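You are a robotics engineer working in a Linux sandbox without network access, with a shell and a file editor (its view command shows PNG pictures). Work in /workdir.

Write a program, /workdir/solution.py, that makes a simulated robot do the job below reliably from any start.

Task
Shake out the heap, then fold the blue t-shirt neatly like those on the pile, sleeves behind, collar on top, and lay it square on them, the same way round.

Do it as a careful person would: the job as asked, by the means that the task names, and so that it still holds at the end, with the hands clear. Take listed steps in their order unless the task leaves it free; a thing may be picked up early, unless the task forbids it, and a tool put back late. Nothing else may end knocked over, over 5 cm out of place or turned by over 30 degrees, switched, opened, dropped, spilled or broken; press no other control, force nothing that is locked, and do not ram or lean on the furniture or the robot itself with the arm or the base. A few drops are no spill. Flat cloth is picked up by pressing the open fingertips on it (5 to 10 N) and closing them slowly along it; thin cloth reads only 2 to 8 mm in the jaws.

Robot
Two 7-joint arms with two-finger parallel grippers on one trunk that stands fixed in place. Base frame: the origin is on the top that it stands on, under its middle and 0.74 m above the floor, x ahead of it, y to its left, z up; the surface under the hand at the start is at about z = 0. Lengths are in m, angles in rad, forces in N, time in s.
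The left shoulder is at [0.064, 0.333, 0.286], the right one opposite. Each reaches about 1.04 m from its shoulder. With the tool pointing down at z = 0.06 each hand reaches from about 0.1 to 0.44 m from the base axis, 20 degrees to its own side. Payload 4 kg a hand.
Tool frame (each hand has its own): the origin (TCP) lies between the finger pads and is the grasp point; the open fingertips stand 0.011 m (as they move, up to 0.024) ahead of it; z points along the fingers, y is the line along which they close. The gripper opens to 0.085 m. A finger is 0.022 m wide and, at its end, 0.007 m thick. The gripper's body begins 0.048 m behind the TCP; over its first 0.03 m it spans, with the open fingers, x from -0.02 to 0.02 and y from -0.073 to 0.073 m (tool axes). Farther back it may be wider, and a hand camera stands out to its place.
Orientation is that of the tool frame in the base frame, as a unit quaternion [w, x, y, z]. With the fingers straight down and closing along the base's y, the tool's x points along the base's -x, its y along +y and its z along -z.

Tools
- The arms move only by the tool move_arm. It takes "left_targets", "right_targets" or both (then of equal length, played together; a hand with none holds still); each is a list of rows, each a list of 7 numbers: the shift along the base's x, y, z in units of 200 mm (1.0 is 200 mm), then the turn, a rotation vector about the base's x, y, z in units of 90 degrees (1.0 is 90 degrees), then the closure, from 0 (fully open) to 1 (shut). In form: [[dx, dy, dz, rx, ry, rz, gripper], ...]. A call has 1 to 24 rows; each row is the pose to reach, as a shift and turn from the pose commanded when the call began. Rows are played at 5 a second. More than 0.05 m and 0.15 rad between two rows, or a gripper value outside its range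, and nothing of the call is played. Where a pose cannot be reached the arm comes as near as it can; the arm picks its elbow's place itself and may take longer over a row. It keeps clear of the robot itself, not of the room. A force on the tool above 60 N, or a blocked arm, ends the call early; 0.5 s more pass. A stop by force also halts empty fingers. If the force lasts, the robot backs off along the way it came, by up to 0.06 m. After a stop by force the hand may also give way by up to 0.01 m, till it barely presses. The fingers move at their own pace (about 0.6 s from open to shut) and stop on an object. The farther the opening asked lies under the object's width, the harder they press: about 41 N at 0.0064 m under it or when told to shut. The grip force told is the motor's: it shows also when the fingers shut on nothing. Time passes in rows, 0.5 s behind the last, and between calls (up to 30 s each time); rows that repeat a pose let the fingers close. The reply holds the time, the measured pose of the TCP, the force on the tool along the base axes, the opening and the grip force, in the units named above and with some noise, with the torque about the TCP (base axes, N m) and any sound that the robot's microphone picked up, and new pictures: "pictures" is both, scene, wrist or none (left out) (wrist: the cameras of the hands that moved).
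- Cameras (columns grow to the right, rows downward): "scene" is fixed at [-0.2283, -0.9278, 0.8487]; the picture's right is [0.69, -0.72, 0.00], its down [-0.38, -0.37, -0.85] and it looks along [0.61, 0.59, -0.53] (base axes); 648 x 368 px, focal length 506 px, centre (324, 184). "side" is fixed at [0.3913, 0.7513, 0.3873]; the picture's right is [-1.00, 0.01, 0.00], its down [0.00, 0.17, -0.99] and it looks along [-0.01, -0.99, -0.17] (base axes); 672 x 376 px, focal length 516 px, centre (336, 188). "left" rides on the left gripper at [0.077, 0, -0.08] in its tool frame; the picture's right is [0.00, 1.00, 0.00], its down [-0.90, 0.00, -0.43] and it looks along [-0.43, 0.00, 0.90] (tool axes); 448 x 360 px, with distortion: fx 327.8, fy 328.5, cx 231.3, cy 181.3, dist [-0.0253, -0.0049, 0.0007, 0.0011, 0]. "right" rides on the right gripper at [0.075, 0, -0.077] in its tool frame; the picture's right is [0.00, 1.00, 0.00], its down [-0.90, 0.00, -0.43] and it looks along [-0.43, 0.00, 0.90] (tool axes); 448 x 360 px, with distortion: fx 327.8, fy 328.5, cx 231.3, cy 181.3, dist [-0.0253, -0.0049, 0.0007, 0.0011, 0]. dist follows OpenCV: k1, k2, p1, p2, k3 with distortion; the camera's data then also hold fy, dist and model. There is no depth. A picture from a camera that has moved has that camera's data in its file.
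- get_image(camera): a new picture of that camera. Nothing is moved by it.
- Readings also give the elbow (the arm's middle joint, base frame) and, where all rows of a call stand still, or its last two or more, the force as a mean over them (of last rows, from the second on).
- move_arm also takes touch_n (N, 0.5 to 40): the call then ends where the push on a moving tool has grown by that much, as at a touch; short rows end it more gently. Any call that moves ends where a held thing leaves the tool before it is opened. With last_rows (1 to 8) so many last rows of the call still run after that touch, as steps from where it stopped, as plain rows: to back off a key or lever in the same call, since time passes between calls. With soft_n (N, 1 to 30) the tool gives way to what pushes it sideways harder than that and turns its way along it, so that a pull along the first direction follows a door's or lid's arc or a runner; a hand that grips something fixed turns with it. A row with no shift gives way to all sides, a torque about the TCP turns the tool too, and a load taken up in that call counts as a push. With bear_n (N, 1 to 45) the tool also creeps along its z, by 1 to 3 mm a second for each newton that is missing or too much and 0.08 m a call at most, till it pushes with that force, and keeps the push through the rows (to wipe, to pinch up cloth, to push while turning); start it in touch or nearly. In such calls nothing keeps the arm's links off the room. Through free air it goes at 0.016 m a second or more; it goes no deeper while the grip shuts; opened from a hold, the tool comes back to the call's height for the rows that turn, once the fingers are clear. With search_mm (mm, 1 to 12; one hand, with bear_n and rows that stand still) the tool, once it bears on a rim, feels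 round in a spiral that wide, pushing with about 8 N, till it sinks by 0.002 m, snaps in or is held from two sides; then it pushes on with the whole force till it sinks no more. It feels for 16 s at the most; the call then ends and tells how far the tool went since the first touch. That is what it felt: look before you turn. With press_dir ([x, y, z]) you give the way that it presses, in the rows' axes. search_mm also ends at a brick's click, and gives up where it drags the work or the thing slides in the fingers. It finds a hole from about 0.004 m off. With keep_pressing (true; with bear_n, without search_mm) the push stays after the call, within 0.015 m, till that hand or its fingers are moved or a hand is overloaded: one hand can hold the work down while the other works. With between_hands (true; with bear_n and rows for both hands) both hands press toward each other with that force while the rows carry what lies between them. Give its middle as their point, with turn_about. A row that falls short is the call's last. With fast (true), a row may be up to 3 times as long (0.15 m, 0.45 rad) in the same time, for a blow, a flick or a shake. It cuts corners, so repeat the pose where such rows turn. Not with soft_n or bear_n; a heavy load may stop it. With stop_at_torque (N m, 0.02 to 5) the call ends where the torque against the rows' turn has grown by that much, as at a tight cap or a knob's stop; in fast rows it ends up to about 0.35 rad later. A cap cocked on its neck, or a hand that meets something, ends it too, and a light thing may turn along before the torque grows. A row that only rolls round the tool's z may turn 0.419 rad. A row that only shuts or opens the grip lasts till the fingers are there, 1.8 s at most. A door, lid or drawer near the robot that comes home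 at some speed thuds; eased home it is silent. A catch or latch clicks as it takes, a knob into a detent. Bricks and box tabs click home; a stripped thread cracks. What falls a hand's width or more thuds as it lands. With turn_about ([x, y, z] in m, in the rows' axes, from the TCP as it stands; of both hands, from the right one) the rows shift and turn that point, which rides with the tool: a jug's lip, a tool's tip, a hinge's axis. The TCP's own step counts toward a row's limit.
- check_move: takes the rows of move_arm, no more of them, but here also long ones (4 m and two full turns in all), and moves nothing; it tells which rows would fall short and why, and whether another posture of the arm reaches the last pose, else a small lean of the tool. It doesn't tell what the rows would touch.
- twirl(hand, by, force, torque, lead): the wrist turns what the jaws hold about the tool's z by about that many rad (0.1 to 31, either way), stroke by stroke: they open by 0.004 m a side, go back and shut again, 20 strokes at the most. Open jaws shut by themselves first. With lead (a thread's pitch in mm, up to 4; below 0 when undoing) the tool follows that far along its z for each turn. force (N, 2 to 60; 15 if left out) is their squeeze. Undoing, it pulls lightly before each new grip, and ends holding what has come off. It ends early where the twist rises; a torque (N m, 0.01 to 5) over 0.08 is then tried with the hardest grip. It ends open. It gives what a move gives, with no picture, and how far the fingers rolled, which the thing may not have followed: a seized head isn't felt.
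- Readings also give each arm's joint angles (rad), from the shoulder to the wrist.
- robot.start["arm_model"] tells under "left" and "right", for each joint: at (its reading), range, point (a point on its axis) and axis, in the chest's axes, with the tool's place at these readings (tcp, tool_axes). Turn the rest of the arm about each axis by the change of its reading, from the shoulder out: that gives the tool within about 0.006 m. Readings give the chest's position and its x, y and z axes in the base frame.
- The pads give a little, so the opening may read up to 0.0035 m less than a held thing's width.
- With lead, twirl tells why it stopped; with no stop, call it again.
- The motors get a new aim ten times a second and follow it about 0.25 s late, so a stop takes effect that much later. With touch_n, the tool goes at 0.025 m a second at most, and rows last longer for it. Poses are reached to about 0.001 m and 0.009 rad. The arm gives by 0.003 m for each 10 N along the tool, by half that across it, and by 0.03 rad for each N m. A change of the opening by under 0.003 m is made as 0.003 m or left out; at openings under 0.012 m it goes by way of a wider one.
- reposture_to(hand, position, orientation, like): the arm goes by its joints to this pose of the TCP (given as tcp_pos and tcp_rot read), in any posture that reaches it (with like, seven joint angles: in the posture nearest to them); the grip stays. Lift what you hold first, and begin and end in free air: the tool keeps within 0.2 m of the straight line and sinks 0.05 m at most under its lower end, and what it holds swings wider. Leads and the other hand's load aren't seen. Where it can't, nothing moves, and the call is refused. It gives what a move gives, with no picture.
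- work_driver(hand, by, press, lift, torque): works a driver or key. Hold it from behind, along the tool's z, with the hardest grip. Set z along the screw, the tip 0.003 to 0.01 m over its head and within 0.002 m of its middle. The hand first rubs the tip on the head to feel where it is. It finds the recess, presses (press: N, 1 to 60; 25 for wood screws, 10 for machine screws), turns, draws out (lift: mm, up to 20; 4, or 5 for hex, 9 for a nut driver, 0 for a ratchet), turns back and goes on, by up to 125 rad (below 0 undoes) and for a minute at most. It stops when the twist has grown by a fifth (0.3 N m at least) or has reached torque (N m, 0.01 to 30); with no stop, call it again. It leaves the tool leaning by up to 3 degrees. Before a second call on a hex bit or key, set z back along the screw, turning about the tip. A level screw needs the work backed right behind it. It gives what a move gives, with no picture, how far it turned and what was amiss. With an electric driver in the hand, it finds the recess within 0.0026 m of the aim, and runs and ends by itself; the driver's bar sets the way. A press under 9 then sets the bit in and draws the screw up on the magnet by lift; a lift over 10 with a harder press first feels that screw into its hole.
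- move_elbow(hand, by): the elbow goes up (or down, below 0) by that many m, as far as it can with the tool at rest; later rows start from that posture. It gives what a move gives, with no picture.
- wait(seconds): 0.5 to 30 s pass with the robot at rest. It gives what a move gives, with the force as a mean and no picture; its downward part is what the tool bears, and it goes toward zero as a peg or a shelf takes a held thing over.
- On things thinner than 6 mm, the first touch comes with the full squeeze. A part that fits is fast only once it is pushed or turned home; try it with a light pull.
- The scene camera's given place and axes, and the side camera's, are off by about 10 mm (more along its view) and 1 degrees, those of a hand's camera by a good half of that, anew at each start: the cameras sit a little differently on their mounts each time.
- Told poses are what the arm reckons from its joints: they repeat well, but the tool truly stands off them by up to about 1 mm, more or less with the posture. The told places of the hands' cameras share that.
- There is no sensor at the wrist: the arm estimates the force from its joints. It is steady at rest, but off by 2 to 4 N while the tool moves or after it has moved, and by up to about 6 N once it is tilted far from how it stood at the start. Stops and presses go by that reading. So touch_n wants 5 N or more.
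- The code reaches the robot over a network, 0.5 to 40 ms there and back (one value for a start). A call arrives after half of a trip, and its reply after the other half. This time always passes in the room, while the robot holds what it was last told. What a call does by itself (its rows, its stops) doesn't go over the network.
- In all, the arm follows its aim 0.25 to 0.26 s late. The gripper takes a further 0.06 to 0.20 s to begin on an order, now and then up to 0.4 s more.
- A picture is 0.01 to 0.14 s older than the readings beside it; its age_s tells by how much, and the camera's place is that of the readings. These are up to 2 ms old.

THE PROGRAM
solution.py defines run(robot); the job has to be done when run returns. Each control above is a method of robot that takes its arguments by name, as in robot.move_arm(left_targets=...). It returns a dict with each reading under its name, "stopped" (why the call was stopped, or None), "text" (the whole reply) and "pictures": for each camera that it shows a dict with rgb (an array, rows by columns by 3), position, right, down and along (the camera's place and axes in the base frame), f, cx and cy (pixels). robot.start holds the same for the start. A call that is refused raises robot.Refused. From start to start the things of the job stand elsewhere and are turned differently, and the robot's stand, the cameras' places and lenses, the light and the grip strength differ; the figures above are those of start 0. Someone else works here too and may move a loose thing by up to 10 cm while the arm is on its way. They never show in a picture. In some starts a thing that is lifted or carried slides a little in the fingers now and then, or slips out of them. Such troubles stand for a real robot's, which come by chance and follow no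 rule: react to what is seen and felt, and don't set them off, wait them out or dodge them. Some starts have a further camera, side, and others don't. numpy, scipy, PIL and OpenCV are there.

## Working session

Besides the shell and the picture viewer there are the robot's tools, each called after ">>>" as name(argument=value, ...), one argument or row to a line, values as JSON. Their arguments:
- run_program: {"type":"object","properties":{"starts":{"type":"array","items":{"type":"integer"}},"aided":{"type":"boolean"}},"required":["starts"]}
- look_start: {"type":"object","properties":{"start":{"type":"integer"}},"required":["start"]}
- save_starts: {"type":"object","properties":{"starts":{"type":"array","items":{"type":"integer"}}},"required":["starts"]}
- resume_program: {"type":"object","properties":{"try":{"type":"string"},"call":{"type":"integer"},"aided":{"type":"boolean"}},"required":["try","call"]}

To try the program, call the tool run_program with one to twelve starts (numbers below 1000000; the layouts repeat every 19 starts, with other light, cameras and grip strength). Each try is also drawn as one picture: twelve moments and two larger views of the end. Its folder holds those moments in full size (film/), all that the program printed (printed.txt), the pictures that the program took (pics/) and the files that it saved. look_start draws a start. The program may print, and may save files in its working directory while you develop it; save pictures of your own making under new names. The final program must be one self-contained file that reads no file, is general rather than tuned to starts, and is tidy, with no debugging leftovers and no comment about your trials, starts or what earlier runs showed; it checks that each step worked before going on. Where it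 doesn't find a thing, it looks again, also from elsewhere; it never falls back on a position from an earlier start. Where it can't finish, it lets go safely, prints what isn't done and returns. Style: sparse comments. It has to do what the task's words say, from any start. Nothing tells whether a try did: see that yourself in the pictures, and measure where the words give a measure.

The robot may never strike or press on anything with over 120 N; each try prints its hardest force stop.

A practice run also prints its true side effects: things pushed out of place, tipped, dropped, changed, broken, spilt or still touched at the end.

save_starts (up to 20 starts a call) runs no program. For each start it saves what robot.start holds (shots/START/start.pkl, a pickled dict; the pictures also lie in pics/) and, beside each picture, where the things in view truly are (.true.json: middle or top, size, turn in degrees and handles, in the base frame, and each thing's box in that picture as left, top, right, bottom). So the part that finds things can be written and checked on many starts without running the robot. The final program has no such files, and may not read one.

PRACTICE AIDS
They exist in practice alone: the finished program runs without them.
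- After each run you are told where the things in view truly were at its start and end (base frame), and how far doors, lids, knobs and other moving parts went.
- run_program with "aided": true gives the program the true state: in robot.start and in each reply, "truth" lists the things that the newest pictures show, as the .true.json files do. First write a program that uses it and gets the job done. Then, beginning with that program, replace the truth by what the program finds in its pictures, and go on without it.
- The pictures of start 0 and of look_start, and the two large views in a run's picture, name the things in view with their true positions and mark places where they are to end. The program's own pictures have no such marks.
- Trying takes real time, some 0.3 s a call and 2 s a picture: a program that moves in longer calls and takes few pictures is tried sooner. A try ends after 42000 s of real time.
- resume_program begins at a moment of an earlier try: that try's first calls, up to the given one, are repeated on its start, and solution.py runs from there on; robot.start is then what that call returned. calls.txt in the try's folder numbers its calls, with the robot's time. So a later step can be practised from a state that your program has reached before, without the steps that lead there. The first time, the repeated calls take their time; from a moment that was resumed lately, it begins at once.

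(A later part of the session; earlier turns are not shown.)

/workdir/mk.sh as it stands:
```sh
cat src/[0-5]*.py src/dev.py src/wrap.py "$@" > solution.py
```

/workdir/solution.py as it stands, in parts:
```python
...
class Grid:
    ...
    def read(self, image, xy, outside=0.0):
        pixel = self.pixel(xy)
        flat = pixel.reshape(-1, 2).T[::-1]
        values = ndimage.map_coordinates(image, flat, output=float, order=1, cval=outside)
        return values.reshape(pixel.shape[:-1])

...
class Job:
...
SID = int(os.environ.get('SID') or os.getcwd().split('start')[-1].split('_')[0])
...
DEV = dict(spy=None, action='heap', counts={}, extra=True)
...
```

```bash
cd /workdir && cat src/dev.py src/wrap.py src/30_eye.py src/40_tracks.py
```

```text
import os, time, pickle
SID = int(os.environ.get('SID') or os.getcwd().split('start')[-1].split('_')[0])
np.set_printoptions(precision=3, suppress=True, linewidth=250)
def log(*a): print(*a, file=open('log.txt', 'a'))
class Spy:
    def __init__(s, robot):
        s.robot, s.start, s.Refused, s.t, s.shots, s.last, s.n, s.name = robot, robot.start, robot.Refused, 0, [], robot.start, 0, ''
        s.planner = Planner(robot.start); s.calls = []
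    def __getattr__(s, name):
        def call(**kw):
            t = time.time()
            try: r = getattr(s.robot, name)(**kw)
            except s.Refused as e:
                log('REFUSED', name, e); raise
            s.n += 1
            if name == 'get_image':
                s.shots.append(dict(cam=kw['camera'], name=s.name, pic=r['pictures'][kw['camera']], truth=r.get('truth'), read=s.last, n=s.n))
                pickle.dump(s.shots, open('log.pkl', 'wb')); return r
            if name == 'check_move':
                log('check', r['text']); return r
            s.last = {k: v for k, v in r.items() if k != 'pictures'}
            s.calls.append((name, kw, s.last)); pickle.dump(s.calls, open('calls.pkl', 'wb'))
            rows = len(kw.get('left_targets') or kw.get('right_targets') or [])
            out = []
            for h in HANDS:
                if h + '_targets' in kw or kw.get('hand') == h:
                    out.append('| %s %s F%s w%.4f q%s' % (h[0], np.array(r[h + '_tcp_pos']), np.round(r[h + '_contact_force']).astype(int), r[h + '_grip_width'], np.round(r[h + '_joint angles'], 1)))
            log('#%d t=%.1f %s r%d %.1fs/%.0f' % (s.n, r['time_s'], name[:9], rows, r['time_s'] - s.t, time.time() - t), *[k for k in kw if k in ('fast', 'touch_n')], *out, r['stopped'] or '',
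                *[l for l in r['text'].split('\n') if not l.startswith(('left_', 'right_', 'chest', 'time', 'left joints allow', 'right joints allow'))])
            s.t = r['time_s']; return r
        return call
_run = run
DEV = dict(spy=None, action='heap', counts={}, extra=True)
def _wrap(cls, name, before=None, after=None):
    f = getattr(cls, name)
    def g(self, *a, **k):
        t = time.process_time(); token = before(self, *a, **k) if before else None
        try: out = f(self, *a, **k)
        except Exception as e:
            log('RAISE', name, repr(e)); raise
        if after: after(self, out, token, time.process_time() - t, *a, **k)
        return out
    setattr(cls, name, g)
def _name(n):
    old = DEV['spy'].name; DEV['spy'].name = n; return old
def _action(n):
    DEV['counts'][n] = DEV['counts'].get(n, 0) + 1
    DEV['action'] = n + ('' if DEV['counts'][n] == 1 else '_%d' % DEV['counts'][n]); log('ACTION', DEV['action'])
def _fixed(tag=''):
    spy = DEV['spy']; old = _name(DEV['action'] + tag)
    for cam in ('scene', 'side'):
        if DEV['extra'] and cam in spy.start['pictures']: spy.get_image(camera=cam)
    _name(old)
def _fr(f): return 'None' if f is None else '%s %.1f' % (f.origin, bearing(f.axis) / DEG)
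def _truth():
    for t in (DEV['spy'].shots[-1]['truth'] if DEV['spy'].shots else None) or []:
        if t['name'] == 'blue t-shirt': log('LOOK', DEV['spy'].name, t['own_corners'], t['neck'], t['lies_open'], t['top_z'], t['corners'])
_wrap(Job, 'survey', lambda s, *a: _name('survey'), lambda s, o, tok, t, *a: (_name(tok), log('SURVEY cpu %.1f' % t, _fr(s.pile), s.shirt, s.planner.wall, s.clutter)))
_wrap(Job, 'measure_pile', lambda s: _name('pile2' if s.top else 'pile'), lambda s, o, tok, t: (_name(tok or 'heap'), log('PILE cpu %.1f' % t, _fr(s.pile), s.top, s.eye.mount)))
_wrap(Job, 'choose_places', None, lambda s, o, tok, t: log('PLACES cpu %.1f' % t, np.array(s.posture or 0) / DEG, [('%.1f' % c, _fr(p)) for c, p in s.places[:4]]))
_wrap(Job, 'has_moved', lambda s: _name('chk'), lambda s, o, tok, t: (_name(tok), log('MOVED', o)))
_wrap(Job, 'see_shirt', None, lambda s, o, tok, t, *a, **k: (log('SEEN cpu %.1f' % t, s.shirt, 'area %.4f' % (s.shape.mask.sum() * 4e-6), s.eye.mount), _truth()))
_wrap(Job, 'hang', lambda s, p, span, drop: (_action('s1'), log('HANG', p[:, :2].ravel(), span, drop)))
_wrap(Job, 'hang_by_hem', lambda s, *a, **k: _action('s2'))
_wrap(Job, 'fold_side', lambda s, f, side: (_action('side%d' % (side > 0)), log('FRAME', _fr(f))))
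_wrap(Job, 'stack', lambda s, f: (_action('end'), log('FRAME', _fr(f))))
_wrap(Job, 'put_down', lambda s: (_fixed('trouble'), _action('down')))
_wrap(Job, 'faults', None, lambda s, o, tok, t: (log('FAULTS', o), _truth(), _fixed()))
_wrap(Job, 'best_plan', None, lambda s, o, tok, t, *a: log('PLAN cpu %.1f' % t, o[1], o[0].hands, 'strain %.1f cost %.1f' % (o[0].strain, o[0].cost)))
_wrap(Body, 'release', lambda s, e: _fixed('held') if DEV['action'].startswith('end') else None, lambda s, o, tok, t, e: _name(DEV['action']))
_wrap(Job, 'carry', None, lambda s, o, tok, t, plan, frames, **k: _fixed('up') if DEV['action'].startswith('end') and getattr(frames, 'stop', 0) == RISE.stop else None)
_wrap(Shape, 'fit', None, lambda s, o, tok, t, outline, near=None, around=None: log('FIT', [k for k, v in globals().items() if v is outline][0], _fr(o[0]), '%.2f' % o[1]))
_wrap(Job, 'take_back', lambda s: _action('back'))
def run(robot):
    import traceback
    DEV['spy'] = Spy(robot)
    try: _run(DEV['spy'])
    except Exception: log(traceback.format_exc()); print(traceback.format_exc())

def _leans(p):
    o = np.sign(dot(unit(p.paths[:, 1, 3]), p.paths[:, 1, :2] - p.paths[::-1, 1, :2]))[:, None]
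    return np.round((o * p.paths[..., 4])[:, [1, 4, 7, 9, 12]] / DEG).astype(int).tolist()
_wrap(Planner, 'tuck', None, lambda s, o, tok, t, p: log('TUCK', _leans(p), '->', _leans(o), 'strain %.1f -> %.1f' % (p.strain, o.strain)))
# ---------------------------------------------------------------- looking

class Eye:
    """The right hand's camera."""

    def __init__(self, body):
        self.body, self.mount, self.bundles = body, np.zeros(6), []
        self.lens = View(body.robot.start['pictures']['right'])
        axes = tool_axes(body.pose['right'])
        self.offset = axes @ (self.lens.position - tool_point(body.pose['right']))
        self.turn = self.lens.axes @ axes.T

    def view(self, picture, hand):
        body, second = self.body, other(hand)
        beside = body.planner.arms[second].body(body.pose[second], np.array(body.reading[second + '_elbow']))[0]
        view = View(picture).correct(self.mount * (hand == 'right'))
        return view.hide_fingers().hide_spheres(beside, RADII)

    def snap(self, hand='right'):
        return self.view(self.body.robot.get_image(camera=hand)['pictures'][hand], hand)

    def learn(self, views, centre, z, doubt):
        """Refine the camera's mount on cloth at about height z; tell the height found, if any."""
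        spots = Spots(views, centre, z, doubt, reach=0.015 if self.bundles else 0.035)
        if len(spots.found) < 10:
            return None
        self.bundles.append(spots)
        return self.adjust()

    def adjust(self, ahead=0.0):
        """Refine the mount, with the camera so much farther along its view; tell the newest spots' height."""
        self.mount = calibrate(self.bundles, self.mount + ahead * np.eye(6)[2])
        return np.median(self.bundles[-1].meet(self.mount)[0][:, 2])

    def vantages(self, target, heights):
        """Poses within reach from which the target lies ahead of the fingers."""
        planner = self.body.planner
        yaw, pitch, roll, z, aim = (a.ravel() for a in np.meshgrid(
            np.arange(-180, 180, 15) * DEG, (-0.3, -0.1, 0.1, 0.3), (-0.25, 0, 0.25), heights, (0.1, 0.3)))
        poses = np.column_stack([0 * z, 0 * z, z, yaw, pitch, roll, z * 0 + WIDEST])
        ray = np.einsum('nj,nji->ni', at_height(np.column_stack([0 * aim, -aim]), 1.0) @ self.turn, tool_axes(poses))
        camera = tool_point(poses) + self.offset @ tool_axes(poses)
        poses[:, :2] = target - (camera - ray * (camera[:, 2:] / ray[:, 2:]))[:, :2]
        azimuth = planner.arms['right'].azimuth(poses)
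        poses[:, 3] = azimuth + wrap(yaw - azimuth)
        strain = planner.together((planner.rest['left'], poses))
        usable = strain < strain.min() + 0.5
        return poses[usable], -direction(ray)[usable, 2]

    def sees(self, poses, points):
        axes = tool_axes(poses)
        camera = tool_point(poses) + self.offset @ axes
        local = (at_height(points, 0.0) - camera[:, None]) @ np.swapaxes(self.turn @ axes, 1, 2)
        x, y = np.moveaxis(local[..., :2] / np.maximum(local[..., 2:], 1e-3), -1, 0)
        return (np.abs(x) < 0.62) & (y > -0.51) & ((y < 0.06) | (np.abs(x) < 0.19) & (y < 0.4))

    def look(self, points, heights=(0.36, 0.44), most=3, least=1, apart=0.0):
        """Pictures that together show all the points; the last may stand apart, to tell heights."""
        poses, steepness = self.vantages(points.mean(0), heights)
        cameras = tool_point(poses) + self.offset @ tool_axes(poses)
        seen, unseen, views = self.sees(poses, points), np.ones(len(points)), []
        novelty, merit = np.ones(len(poses)), 0.8 * steepness - 0.2 * poses[:, 2]
        for _ in range(most + 2):
            if len(views) == most or len(views) >= least and not unseen.any():
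                break
            score = merit + seen @ (unseen + 0.3) / len(points) + 0.3 * novelty
            if apart and len(views) == most - 1:
                score += np.minimum(length((cameras - views[0].position)[:, :2]) / apart, 1)
            k = np.argmax(score - 0.02 * np.abs(poses[:, 3] - self.body.pose['right'][3]))
            novelty = np.minimum(novelty, np.abs(wrap(poses[:, 3] - poses[k, 3])) / 2)
            try:
                self.body.travel({'right': poses[k]})
            except Blocked:
                merit[np.abs(poses[:, 3] - poses[k, 3]) < 0.6] -= 1
                continue
            views.append(self.snap())
            unseen *= ~seen[k]
        return views


def disc(centre, radius):
    points = Grid.around(centre, radius, radius / 6).xy.reshape(-1, 2) + radius / 12
    return points[length(points - centre) < radius]


# ---------------------------------------------------------------- the shirt and its handling
# The shirt's frame has its origin in the middle of the hem; the pile's in its own middle.

BODY_HALF, BODY_LENGTH, SLEEVE_SPAN, SLEEVE_LINE = 0.143, 0.385, 0.42, 0.27
SIDE = [(0.145, 0.025), (0.146, 0.2)]
COLLAR = [(0, 0.374), (0.025, 0.375), (0.048, 0.385), (0.068, 0.371)]
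SHOULDER = [(0.068, 0.371), (0.14, 0.339)]
HEM_OUTLINE = trace([(0, 0), (BODY_HALF, 0), (0.146, 0.16)])
OPEN_OUTLINE = trace(SIDE, COLLAR, SHOULDER)
LEFT_OUTLINE = np.vstack([trace(COLLAR), trace(SIDE, SHOULDER, mirror=False)])
PILE_OUTLINE = trace([(0, 0.087), (0.02, 0.088), (0.0455, 0.095), (0.0575, 0.085), (0.084, 0.0665),
                      (0.083, -0.078), (0.0735, -0.089), (0.04, -0.095), (0, -0.097)])
PILE_HALF, PILE_SIZE = np.array([0.085, 0.096]), np.array([0.18, 0.2])
OPEN_AREA = trace([(0, 0), (BODY_HALF, 0), (BODY_HALF, 0.2), (0.175, 0.24), (0.175, 0.32), (0.05, BODY_LENGTH)],
                  [(0, 0.1), (0.07, 0.1)], [(0, 0.25), (0.07, 0.25)])[::4]

PRESSED, PINCH = -0.001, 0.04
# The second fold drags the shirt and so unrolls the first a little; both open again while they hang.
FOLDS = {-1: dict(line=0.066, lift=0.125, back=0.125, pull=0.008),
         1: dict(line=0.076, lift=0.105, back=0.11, pull=0.012)}
HALFWAY, HALF_GRIP, HALF_PINCH, SHOULDER_LINE = 0.186, 0.048, 0.05, 0.333
SPLAY, FOLD_END = 10 * DEG, -0.076
HALF_LAY = [(0.205, 0.2), (0.079, 0.096), (0.025, 0.06), (0, 0.022)]
RISE, TOP, DIP, LAY = slice(3, 8), 7, 8, slice(9, 13)


def track(pinch, held, opened, hover=0.1):
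    """All poses of one hand: above the cloth, on it, shut, holding it, opened and risen."""
    return np.vstack([raised(pinch, np.array([hover, 0])), raised(pinch, 0, 0), held, opened, raised(opened, 0.08)])


def drape(pinches, end, rise, lay, lean=(0, 0), splay=(0, 0), smooth=False):
    """Lift the cloth by two pinches and lay it down, moving along the axis of `end` up to its origin.

    The first pinch ends on the left. `rise` holds (share of the way, height, span), `lay` (way to go, height).
    """
    middle, chord = pinches[:, :2].mean(0), pinches[0, :2] - pinches[1, :2]
    turn = wrap(bearing(across(end.axis)) - bearing(chord))
    _, top, span = rise[-1]
    share, heights, spans = np.array([*rise, (1, top - 0.08, span), *[(1, z, span) for _, z in lay]]).T
    laid = [0] * (len(rise) + 1) + [lay[0][0] - way for way, _ in lay]
    middles = middle + np.outer(share, end.at(0, -lay[0][0]) - middle) + np.outer(laid, end.axis)
    outward, tracks = unit(bearing(chord) + share * turn), []
    for pinch, sign, ahead, aside in zip(pinches, (1, -1), lean, splay):
        closing = pinch[3] - np.pi / 2
        squaring = wrap(2 * (bearing(end.axis) - closing - turn)) / 2
        leaning = np.outer([0] * 7 + [0.4, 0.9, 1], ahead * end.axis) + sign * aside * outward
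        held = make_poses(middles + sign * outward * spans[:, None] / 2, heights, closing + share * (turn + squaring), leaning)
        opened = raised(held[-1], -heights[-1] if smooth else 0.002, pinch[6] if smooth else 0.035)
        opened[:2] += smooth * pinch[6] / 2 * end.axis
        first = make_poses(pinch[:2], pinch[2], closing, sign * aside * outward[0], pinch[6])
        tracks.append(track(first, held, opened, hover=0.12))
    return tracks


def ascent(drop, span):
    top = drop + 0.07
    return [(0, 0.05, span), (0.12, 0.14, span), (0.4, 0.6 * top + 0.05, span), (0.7, 0.9 * top, span), (1, top, span)]


def descent(drop, lead):
    return [(drop + lead, drop + 0.025), (0.45 * drop, 0.55 * drop), (0.025, 0.05), (0, 0.012)]


def farthest_ends(points):
    hull = cv2.convexHull(points.astype(np.float32))[:, 0]
    spans = length(hull[:, None] - hull)
    return hull[list(np.unravel_index(spans.argmax(), spans.shape))]


def edge_ends(points, avoid):
    """The ends of a long side of the cloth, far from a place; None if it has no long side."""
    corners = cv2.approxPolyDP(cv2.convexHull(points.astype(np.float32)), 0.018, True)[:, 0]
    edges = np.stack([corners, np.roll(corners, 1, axis=0)], 1)
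    edges = edges[length(edges[:, 0] - edges[:, 1]) > 0.22]
    return edges[length(edges.mean(1) - avoid).argmax()] if len(edges) else None


def sleeve_ends(points, logo):
    """The print lies between the sleeves: their ends, if the cloth reaches out that far on both sides of it."""
    bands = [points[np.abs((points - logo) @ across(axis)) < 0.03] for axis in unit(np.arange(36) * 5 * DEG)]
    ends = np.array([farthest_ends(band) for band in bands])
    reach = length(ends - logo).min(1)
    return ends[reach.argmax()] if reach.max() > 0.175 else None


def end_pinches(shape, ends, flip=False):
    """Pinches at two ends of the cloth, in the order that lays its bulk down again with the same side up."""
    points, distance = shape.points, shape.grid.distance(shape.mask)
    first, second = (points[(length(points - end) < 0.08) & ((points - end) @ outward > -0.015)].mean(0)
                     for end, outward in zip(ends, direction(ends - ends[::-1])))
    if ((points.mean(0) - first) @ across(first - second) < 0) != flip:
        ends = ends[::-1]
    pinches = []
    for end, outward in zip(ends, direction(ends - ends[::-1])):
        twists = np.arange(-15, 16, 5) * DEG
        closings = bearing(outward) + np.pi / 2 + twists
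        places = points[length(points - end) < 0.06]
        aim = end + 0.015 * direction(places[length(places - end) < 0.025].mean(0) - end)
        tips = np.stack([a * PINCH / 2 * unit(closings) - b * outward for a in (1, -1) for b in (0, 0.008)])
        bare = np.maximum(shape.grid.read(distance, places[:, None, None] + tips, outside=1).max(1) + 0.001, 0)
        costs = (length(places - aim) - 0.5 * places @ outward)[:, None] + 3 * bare + 0.012 * np.abs(twists)
        place, twist = np.unravel_index(costs.argmin(), costs.shape)
        pinches.append(make_poses(places[place], PRESSED, closings[twist], opening=PINCH))
    return np.array(pinches)


def hung_area(span, drop):
    half = min(span / 2, BODY_HALF)
    return trace([(0, -0.02), (half, -0.02), (half, 0.75 * drop), (span / 2 - 0.01, drop), (0, drop + 0.01)])[::4]


def hang_tracks(pinches, place, span, drop):
    """Hang the cloth and lay it down again; if the span grows, that comes last, high above the table."""
    chord = length(pinches[0, :2] - pinches[1, :2])
    rise = ascent(drop, span)
    if span > chord + 0.03:
        slack, top = max(chord, 0.23), max(drop + 0.07, 0.42)
        rise = [(0, 0.05, chord), (0.1, 0.16, slack), (0.45, 0.34, slack), (1, top, slack), (1, top, span)]
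    return drape(pinches, place.moved(0, drop), rise, descent(drop, 0.05))


def hem_tracks(hem, place, inset=0.027):
    u = 0.124 * np.array([-1, 1])
    pinches = make_poses(hem.at(u, inset + 0 * u), PRESSED, bearing(hem.axis), opening=PINCH)
    gathered = inset + PINCH / 2
    drop = BODY_LENGTH - gathered
    return drape(pinches, place.moved(0, gathered, np.pi), ascent(drop, 2 * u[1] + 0.004), descent(drop, 0.04), smooth=True)


def side_tracks(frame, side, hem=0.0, wider=0.0):
    """Lift a side along its fold line and lay it back on its own flap, which so comes to lie behind."""
    fold = FOLDS[side]
    way = np.array([0.3, 0.6, 0.85, 1])
    out = np.concatenate([[-0.015], -fold['back'] * np.array([0.6, 1]), way * (fold['back'] + fold['pull']) - fold['back']])
    z = fold['lift'] * np.array([0, 0.8, 1, 0.66, 0.33, 0.06, 0]) + [0.03, 0, 0, 0.004, 0.008, 0.011, 0.011]
    u, closing, tracks = fold['line'] + wider, bearing(across(frame.axis)), []
    for v, taut in zip((hem + 0.022, SHOULDER_LINE), (-0.004, 0.004)):
        held = make_poses(frame.at(side * (u + out), v + taut + 0 * out), z, closing)
        pinch = make_poses(frame.at(side * u, v), PRESSED, closing, opening=PINCH)
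        tracks.append(track(pinch, held, raised(held[-1], 0.002, 0.03)))
    return tracks


def stack_tracks(frame, pile, top, lean, splay):
    """Lift the strip across its middle, so that it halves itself, and lay it on the pile with the hem below."""
    u = HALF_GRIP * np.array([-1, 1])
    pinches = make_poses(frame.at(u, HALFWAY + 0 * u), PRESSED, bearing(frame.axis), opening=HALF_PINCH)
    end, span, high = pile.moved(0, FOLD_END, np.pi), 2 * HALF_GRIP + 0.005, top + 0.215
    rise = [(0, 0.06, 2 * HALF_GRIP), (0, 0.205, 2 * HALF_GRIP), (0.33, high, span), (0.67, high, span), (1, high, span)]
    return drape(pinches, end, rise, np.add(HALF_LAY, [0, top]), (10 * DEG, lean), (SPLAY, splay))


def lone_track(frame, pile, top, base):
    """The same for a single hand, which carries the strip round its arm's column."""
    closing, high = bearing(frame.axis), top + 0.215
    pinch = make_poses(frame.at(0, HALFWAY), PRESSED, closing, opening=HALF_PINCH)
    way, z = np.array([(0.17, 0.215), (0.17, 0.178), *HALF_LAY[1:]]).T
    places = pile.at(0 * way, way + FOLD_END)
    first, last = bearing(np.array([pinch[:2], places[0]]) - base)
    turn, shares = last - first + wrap(bearing(pile.axis) - closing - last + first), np.arange(1, 4) / 4
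    held = np.vstack([raised(pinch, np.array([0.06, high]), 0),
                      make_poses(base + 0.22 * unit(first + shares * (last - first)), high, closing + shares * turn),
                      make_poses(places, top + z, closing + turn, np.outer([0, 0, 4, 9, 10], -DEG * pile.axis))])
    return track(pinch, held, raised(held[-1], 0.002, 0.035), hover=0.12)
```

```bash
cd /workdir && cat > v22.py <<'EOF'
if SID in (609, 612):
    _faults = Job.faults
    def _once(self):
        out = _faults(self)
        if not DEV.get('forced'):
            DEV['forced'] = True
            return out + ['forced']
        return out
    Job.faults = _once
EOF
cp -r src src_22 && sh mk.sh v22.py && python3 -c "import ast;ast.parse(open('solution.py').read())"
```

```text
(no output)
```

>>> run_program(
  starts=[608,609,610,611,612,614,615,617,620,623,626,633],
  aided=true,
)

```text
start 608: the program ran to its end; ended at 194 s after 103 calls; force stops 0; side effects: none; picture: runs/022_start608/film.png
truly, at the start (base frame, m): blue t-shirt middle [0.473, -0.26, 0.034], its own corners (two of the hem, then the upper outer ends) [[0.379, -0.24, 0.002], [0.455, -0.294, 0.001], [0.518, -0.349, 0.001], [0.475, -0.155, 0.001]], the middle of its top edge [0.579, -0.256, 0.009], 24% lying open; folded blue t-shirt middle [0.261, -0.486, 0.03], turned -77.0 degrees; folded blue t-shirt middle [0.254, -0.479, 0.01], turned -80.0 degrees
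truly, at the end (base frame, m): blue t-shirt middle [0.253, -0.494, 0.056], its own corners (two of the hem, then the upper outer ends) [[0.318, -0.436, 0.048], [0.338, -0.516, 0.05], [0.3, -0.484, 0.057], [0.285, -0.459, 0.065]], the middle of its top edge [0.344, -0.474, 0.042], 27% lying open; folded blue t-shirt middle [0.261, -0.486, 0.03], turned -77.0 degrees; folded blue t-shirt middle [0.254, -0.479, 0.01], turned -80.0 degrees
truly, parts that move: dispatch carton front flap turns from -90 (shut) to 60 (open) degrees: 6 at the start, 6 to 6 on the way, 6 at the end; dispatch carton left flap turns from -90 (shut) to 60 (open) degrees: 7 at the start, 7 to 7 on the way, 7 at the end
The shirt lies folded on the pile.

start 609: the program ran to its end; ended at 415 s after 217 calls; force stops 0; side effects: tee is still touched; picture: runs/022_start609/film.png
truly, at the start (base frame, m): blue t-shirt middle [0.431, 0.029, 0.034], its own corners (two of the hem, then the upper outer ends) [[0.374, -0.048, 0.002], [0.454, -0.001, 0.001], [0.53, 0.033, 0.001], [0.337, 0.074, 0.001]], the middle of its top edge [0.471, 0.127, 0.009], 23% lying open; folded blue t-shirt middle [0.365, -0.295, 0.03], turned -33.0 degrees; folded blue t-shirt middle [0.355, -0.295, 0.01], turned -35.0 degrees
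truly, at the end (base frame, m): blue t-shirt middle [0.223, 0.099, 0.006], its own corners (two of the hem, then the upper outer ends) [[0.024, 0.142, 0.002], [0.064, -0.011, 0.004], [0.322, -0.1, 0.008], [0.28, 0.327, 0.015]], the middle of its top edge [0.4, 0.125, 0.008], 88% lying open
Folding it anew: the shirt lies on the pile, but forced.
Starting anew: the hands cannot follow the way that the cloth must go.
Starting anew: the hands cannot follow the way that the cloth must go.
Starting anew: the hands cannot follow the way that the cloth must go.
Starting anew: the hands cannot follow the way that the cloth must go.
Starting anew: the hands cannot follow the way that the cloth must go.
Starting anew: the hands cannot follow the way that the cloth must go.
Starting anew: the hands cannot follow the way that the cloth must go.
Starting anew: the hands cannot follow the way that the cloth must go.
Starting anew: the hands cannot follow the way that the cloth must go.
Starting anew: the hands cannot follow the way that the cloth must go.
Starting anew: the hands cannot follow the way that the cloth must go.
Stopped: the shirt does not come to lie open.
Not done: the shirt is not folded or stacked.

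start 610: the program ran to its end; ended at 174 s after 101 calls; force stops 0; side effects: none; picture: runs/022_start610/film.png
truly, at the start (base frame, m): blue t-shirt middle [0.37, -0.049, 0.034], its own corners (two of the hem, then the upper outer ends) [[0.326, -0.134, 0.002], [0.398, -0.075, 0.001], [0.468, -0.03, 0.001], [0.27, -0.018, 0.001]], the middle of its top edge [0.395, 0.054, 0.009], 23% lying open; folded blue t-shirt middle [0.361, -0.32, 0.03], turned -39.0 degrees
truly, at the end (base frame, m): blue t-shirt middle [0.351, -0.33, 0.058], its own corners (two of the hem, then the upper outer ends) [[0.364, -0.25, 0.045], [0.418, -0.3, 0.054], [0.4, -0.32, 0.055], [0.384, -0.298, 0.045]], the middle of its top edge [0.42, -0.256, 0.042], 28% lying open; folded blue t-shirt middle [0.361, -0.32, 0.03], turned -39.0 degrees; folded blue t-shirt middle [0.353, -0.32, 0.01], turned -41.0 degrees
truly, parts that move: dispatch carton front flap turns from -90 (shut) to 60 (open) degrees: 6 at the start, 6 to 6 on the way, 6 at the end
The shirt lies folded on the pile.

start 611: the program ran to its end; ended at 199 s after 107 calls; force stops 0; side effects: none; picture: runs/022_start611/film.png
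truly, at the start (base frame, m): blue t-shirt middle [0.455, 0.024, 0.034], its own corners (two of the hem, then the upper outer ends) [[0.363, -0.001, 0.002], [0.455, -0.014, 0.001], [0.536, -0.034, 0.001], [0.41, 0.118, 0.001]], the middle of its top edge [0.548, 0.076, 0.009], 24% lying open; folded blue t-shirt middle [0.253, -0.228, 0.03], turned -85.0 degrees; folded blue t-shirt middle [0.247, -0.223, 0.01], turned -88.0 degrees
truly, at the end (base frame, m): blue t-shirt middle [0.237, -0.233, 0.058], its own corners (two of the hem, then the upper outer ends) [[0.315, -0.201, 0.049], [0.306, -0.264, 0.047], [0.28, -0.224, 0.045], [0.274, -0.215, 0.061]], the middle of its top edge [0.336, -0.226, 0.042], 26% lying open; folded blue t-shirt middle [0.253, -0.228, 0.03], turned -85.0 degrees; folded blue t-shirt middle [0.247, -0.223, 0.01], turned -88.0 degrees
truly, parts that move: dispatch carton front flap turns from -90 (shut) to 60 (open) degrees: 6 at the start, 6 to 6 on the way, 6 at the end; dispatch carton left flap turns from -90 (shut) to 60 (open) degrees: 7 at the start, 7 to 7 on the way, 7 at the end
The shirt lies folded on the pile.

start 612: the program ran to its end; ended at 392 s after 263 calls; force stops 0; side effects: none; picture: runs/022_start612/film.png
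truly, at the start (base frame, m): blue t-shirt middle [0.501, -0.142, 0.034], its own corners (two of the hem, then the upper outer ends) [[0.44, -0.216, 0.002], [0.522, -0.173, 0.001], [0.6, -0.142, 0.001], [0.409, -0.092, 0.001]], the middle of its top edge [0.545, -0.045, 0.009], 23% lying open; folded blue t-shirt middle [0.347, -0.482, 0.03], turned -55.0 degrees; folded blue t-shirt middle [0.338, -0.483, 0.01], turned -57.0 degrees
truly, at the end (base frame, m): blue t-shirt middle [0.501, -0.142, 0.034], its own corners (two of the hem, then the upper outer ends) [[0.44, -0.216, 0.002], [0.522, -0.173, 0.001], [0.6, -0.142, 0.001], [0.409, -0.092, 0.001]], the middle of its top edge [0.545, -0.045, 0.009], 23% lying open
truly, parts that move: dispatch carton front flap turns from -90 (shut) to 60 (open) degrees: 6 at the start, 6 to 6 on the way, 6 at the end
Starting anew: the shirt is not to be seen whole.
Starting anew: the shirt is not to be seen whole.
Starting anew: the shirt is not to be seen whole.
Starting anew: the shirt is not to be seen whole.
Starting anew: the shirt is not to be seen whole.
Starting anew: the shirt is not to be seen whole.
Starting anew: the shirt is not to be seen whole.
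Starting anew: the shirt is not to be seen whole.
Starting anew: the shirt is not to be seen whole.
Starting anew: the shirt is not to be seen whole.
Starting anew: the shirt is not to be seen whole.
Starting anew: the shirt is not to be seen whole.
Starting anew: the shirt is not to be seen whole.
Starting anew: the shirt is not to be seen whole.
Starting anew: the shirt is not to be seen whole.
Starting anew: the shirt is not to be seen whole.
Stopped: the shirt does not come to lie open.
Not done: the shirt is not shaken out, folded or stacked.

start 614: the program ran to its end; ended at 577 s after 353 calls; force stops 0; side effects: none; picture: runs/022_start614/film.png
truly, at the start (base frame, m): blue t-shirt middle [0.19, -0.191, 0.034], its own corners (two of the hem, then the upper outer ends) [[0.094, -0.186, 0.002], [0.177, -0.227, 0.001], [0.248, -0.271, 0.001], [0.175, -0.087, 0.001]], the middle of its top edge [0.294, -0.17, 0.009], 23% lying open
truly, at the end (base frame, m): blue t-shirt middle [0.356, -0.013, 0.018], its own corners (two of the hem, then the upper outer ends) [[0.391, -0.131, 0.017], [0.375, -0.168, 0.002], [0.343, 0.131, 0.012], [0.274, -0.07, 0.001]], the middle of its top edge [0.356, 0.13, 0.008], 28% lying open
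Starting anew: a pose is out of reach.
Starting anew: the hands cannot follow the way that the cloth must go.
Starting anew: the hands cannot follow the way that the cloth must go.
Starting anew: the hands cannot follow the way that the cloth must go.
Starting anew: the hands cannot follow the way that the cloth must go.
Starting anew: the hands cannot follow the way that the cloth must go.
Starting anew: the hands cannot follow the way that the cloth must go.
Starting anew: the hands cannot follow the way that the cloth must go.
Starting anew: the hands cannot follow the way that the cloth must go.
Starting anew: the hands cannot follow the way that the cloth must go.
Starting anew: the hands cannot follow the way that the cloth must go.
Starting anew: the hands cannot follow the way that the cloth must go.
Starting anew: the hands cannot follow the way that the cloth must go.
Stopped: the shirt does not come to lie open.
Not done: the shirt is not stacked.

start 615: the program ran to its end; ended at 203 s after 108 calls; force stops 0; side effects: none; picture: runs/022_start615/film.png
truly, at the start (base frame, m): blue t-shirt middle [0.573, -0.176, 0.034], its own corners (two of the hem, then the upper outer ends) [[0.547, -0.268, 0.002], [0.606, -0.197, 0.001], [0.665, -0.138, 0.001], [0.469, -0.167, 0.001]], the middle of its top edge [0.577, -0.07, 0.009], 24% lying open; folded blue t-shirt middle [0.507, -0.487, 0.03], turned -67.0 degrees; folded blue t-shirt middle [0.497, -0.489, 0.01], turned -70.0 degrees
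truly, at the end (base frame, m): blue t-shirt middle [0.493, -0.49, 0.057], its own corners (two of the hem, then the upper outer ends) [[0.545, -0.416, 0.048], [0.55, -0.52, 0.061], [0.533, -0.502, 0.048], [0.527, -0.467, 0.046]], the middle of its top edge [0.587, -0.449, 0.045], 27% lying open; folded blue t-shirt middle [0.507, -0.487, 0.03], turned -67.0 degrees; folded blue t-shirt middle [0.497, -0.489, 0.01], turned -70.0 degrees
The shirt lies folded on the pile.

start 617: the program ran to its end; ended at 175 s after 99 calls; force stops 0; side effects: none; picture: runs/022_start617/film.png
truly, at the start (base frame, m): blue t-shirt middle [0.442, -0.035, 0.034], its own corners (two of the hem, then the upper outer ends) [[0.366, -0.093, 0.002], [0.456, -0.071, 0.001], [0.539, -0.059, 0.001], [0.364, 0.035, 0.001]], the middle of its top edge [0.508, 0.048, 0.009], 24% lying open; folded blue t-shirt middle [0.401, -0.299, 0.03], turned -43.0 degrees
truly, at the end (base frame, m): blue t-shirt middle [0.394, -0.308, 0.058], its own corners (two of the hem, then the upper outer ends) [[0.422, -0.233, 0.048], [0.44, -0.285, 0.046], [0.424, -0.292, 0.056], [0.418, -0.261, 0.059]], the middle of its top edge [0.467, -0.239, 0.042], 27% lying open; folded blue t-shirt middle [0.401, -0.299, 0.03], turned -43.0 degrees; folded blue t-shirt middle [0.394, -0.3, 0.01], turned -45.0 degrees
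The shirt lies folded on the pile.

start 620: the program ran to its end; ended at 213 s after 106 calls; force stops 0; side effects: none; picture: runs/022_start620/film.png
truly, at the start (base frame, m): blue t-shirt middle [0.577, -0.098, 0.034], its own corners (two of the hem, then the upper outer ends) [[0.52, -0.176, 0.002], [0.6, -0.129, 0.001], [0.676, -0.094, 0.001], [0.482, -0.053, 0.001]], the middle of its top edge [0.617, 0.0, 0.009], 24% lying open; folded blue t-shirt middle [0.546, -0.478, 0.03], turned -52.0 degrees; folded blue t-shirt middle [0.538, -0.479, 0.01], turned -55.0 degrees
truly, at the end (base frame, m): blue t-shirt middle [0.539, -0.483, 0.055], its own corners (two of the hem, then the upper outer ends) [[0.576, -0.403, 0.047], [0.62, -0.454, 0.047], [0.574, -0.455, 0.051], [0.566, -0.445, 0.061]], the middle of its top edge [0.623, -0.433, 0.042], 27% lying open; folded blue t-shirt middle [0.538, -0.479, 0.01], turned -55.0 degrees; label feeder middle [-0.144, 0.167, 0.038], turned -45.0 degrees
truly, parts that move: dispatch carton front flap turns from -90 (shut) to 60 (open) degrees: 6 at the start, 6 to 6 on the way, 6 at the end
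The shirt lies folded on the pile.

start 623: the program ran to its end; ended at 202 s after 109 calls; force stops 0; side effects: none; picture: runs/022_start623/film.png
truly, at the start (base frame, m): blue t-shirt middle [0.529, -0.434, 0.034], its own corners (two of the hem, then the upper outer ends) [[0.434, -0.443, 0.002], [0.522, -0.472, 0.001], [0.598, -0.506, 0.001], [0.501, -0.334, 0.001]], the middle of its top edge [0.63, -0.399, 0.009], 24% lying open; folded blue t-shirt middle [0.248, -0.586, 0.03], turned -121.0 degrees; folded blue t-shirt middle [0.239, -0.576, 0.01], turned -123.0 degrees
truly, at the end (base frame, m): blue t-shirt middle [0.236, -0.58, 0.059], its own corners (two of the hem, then the upper outer ends) [[0.299, -0.591, 0.064], [0.269, -0.635, 0.052], [0.263, -0.603, 0.056], [0.281, -0.569, 0.065]], the middle of its top edge [0.321, -0.627, 0.044], 26% lying open; folded blue t-shirt middle [0.248, -0.586, 0.03], turned -121.0 degrees; folded blue t-shirt middle [0.239, -0.576, 0.01], turned -123.0 degrees; label feeder middle [0.216, 0.32, 0.038], turned -90.0 degrees
truly, parts that move: dispatch carton front flap turns from -90 (shut) to 60 (open) degrees: 6 at the start, 6 to 6 on the way, 6 at the end; dispatch carton left flap turns from -90 (shut) to 60 (open) degrees: 7 at the start, 7 to 7 on the way, 7 at the end
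The shirt lies folded on the pile.

start 626: the program ran to its end; ended at 210 s after 113 calls; force stops 0; side effects: none; picture: runs/022_start626/film.png
truly, at the start (base frame, m): blue t-shirt middle [0.456, -0.262, 0.034], its own corners (two of the hem, then the upper outer ends) [[0.361, -0.269, 0.002], [0.448, -0.3, 0.001], [0.524, -0.336, 0.001], [0.43, -0.161, 0.001]], the middle of its top edge [0.557, -0.229, 0.009], 24% lying open; folded blue t-shirt middle [0.15, -0.515, 0.03], turned -70.0 degrees; folded blue t-shirt middle [0.141, -0.509, 0.01], turned -73.0 degrees
truly, at the end (base frame, m): blue t-shirt middle [0.131, -0.516, 0.056], its own corners (two of the hem, then the upper outer ends) [[0.186, -0.425, 0.054], [0.204, -0.527, 0.047], [0.167, -0.512, 0.056], [0.174, -0.49, 0.047]], the middle of its top edge [0.228, -0.488, 0.042], 29% lying open; folded blue t-shirt middle [0.15, -0.515, 0.03], turned -70.0 degrees; folded blue t-shirt middle [0.141, -0.509, 0.01], turned -73.0 degrees; dispatch carton front flap middle [-0.03, -0.75, -0.03], turned to 6.0 degrees (shut -90.0, open 60.0)
truly, parts that move: dispatch carton front flap turns from -90 (shut) to 60 (open) degrees: 6 at the start, 6 to 6 on the way, 6 at the end; dispatch carton left flap turns from -90 (shut) to 60 (open) degrees: 7 at the start, 7 to 7 on the way, 7 at the end
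The shirt lies folded on the pile.

start 633: the program ran to its end; ended at 547 s after 277 calls; force stops 0; side effects: none; picture: runs/022_start633/film.png
truly, at the start (base frame, m): blue t-shirt middle [0.19, -0.191, 0.034], its own corners (two of the hem, then the upper outer ends) [[0.094, -0.186, 0.002], [0.178, -0.227, 0.001], [0.248, -0.271, 0.001], [0.175, -0.087, 0.001]], the middle of its top edge [0.294, -0.17, 0.009], 23% lying open; label feeder middle [-0.034, 0.52, 0.038], turned -90.0 degrees
truly, at the end (base frame, m): blue t-shirt middle [0.337, 0.024, 0.013], its own corners (two of the hem, then the upper outer ends) [[0.254, -0.162, 0.002], [0.341, -0.154, 0.001], [0.387, 0.128, 0.009], [0.217, 0.142, 0.001]], the middle of its top edge [0.355, 0.17, 0.001], 43% lying open
truly, parts that move: mailer front wall turns from 90 (shut) to 0 (open) degrees: 0 at the start, 0 to 0 on the way, 0 at the end; dispatch carton front flap turns from -90 (shut) to 60 (open) degrees: 6 at the start, 6 to 6 on the way, 6 at the end; dispatch carton left flap turns from -90 (shut) to 60 (open) degrees: 7 at the start, 7 to 7 on the way, 7 at the end
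Folding it anew: the shirt lies on the pile, but it is not square.
Starting anew: the hands cannot follow the way that the cloth must go.
Starting anew: the hands cannot follow the way that the cloth must go.
Starting anew: the hands cannot follow the way that the cloth must go.
Starting anew: the hands cannot follow the way that the cloth must go.
Starting anew: the hands cannot follow the way that the cloth must go.
Starting anew: the hands cannot follow the way that the cloth must go.
Starting anew: the hands cannot follow the way that the cloth must go.
Starting anew: the hands cannot follow the way that the cloth must go.
Starting anew: the hands cannot follow the way that the cloth must go.
Starting anew: the hands cannot follow the way that the cloth must go.
Starting anew: the hands cannot follow the way that the cloth must go.
Stopped: the shirt does not come to lie open.
Not done: the shirt is not folded or stacked.
```

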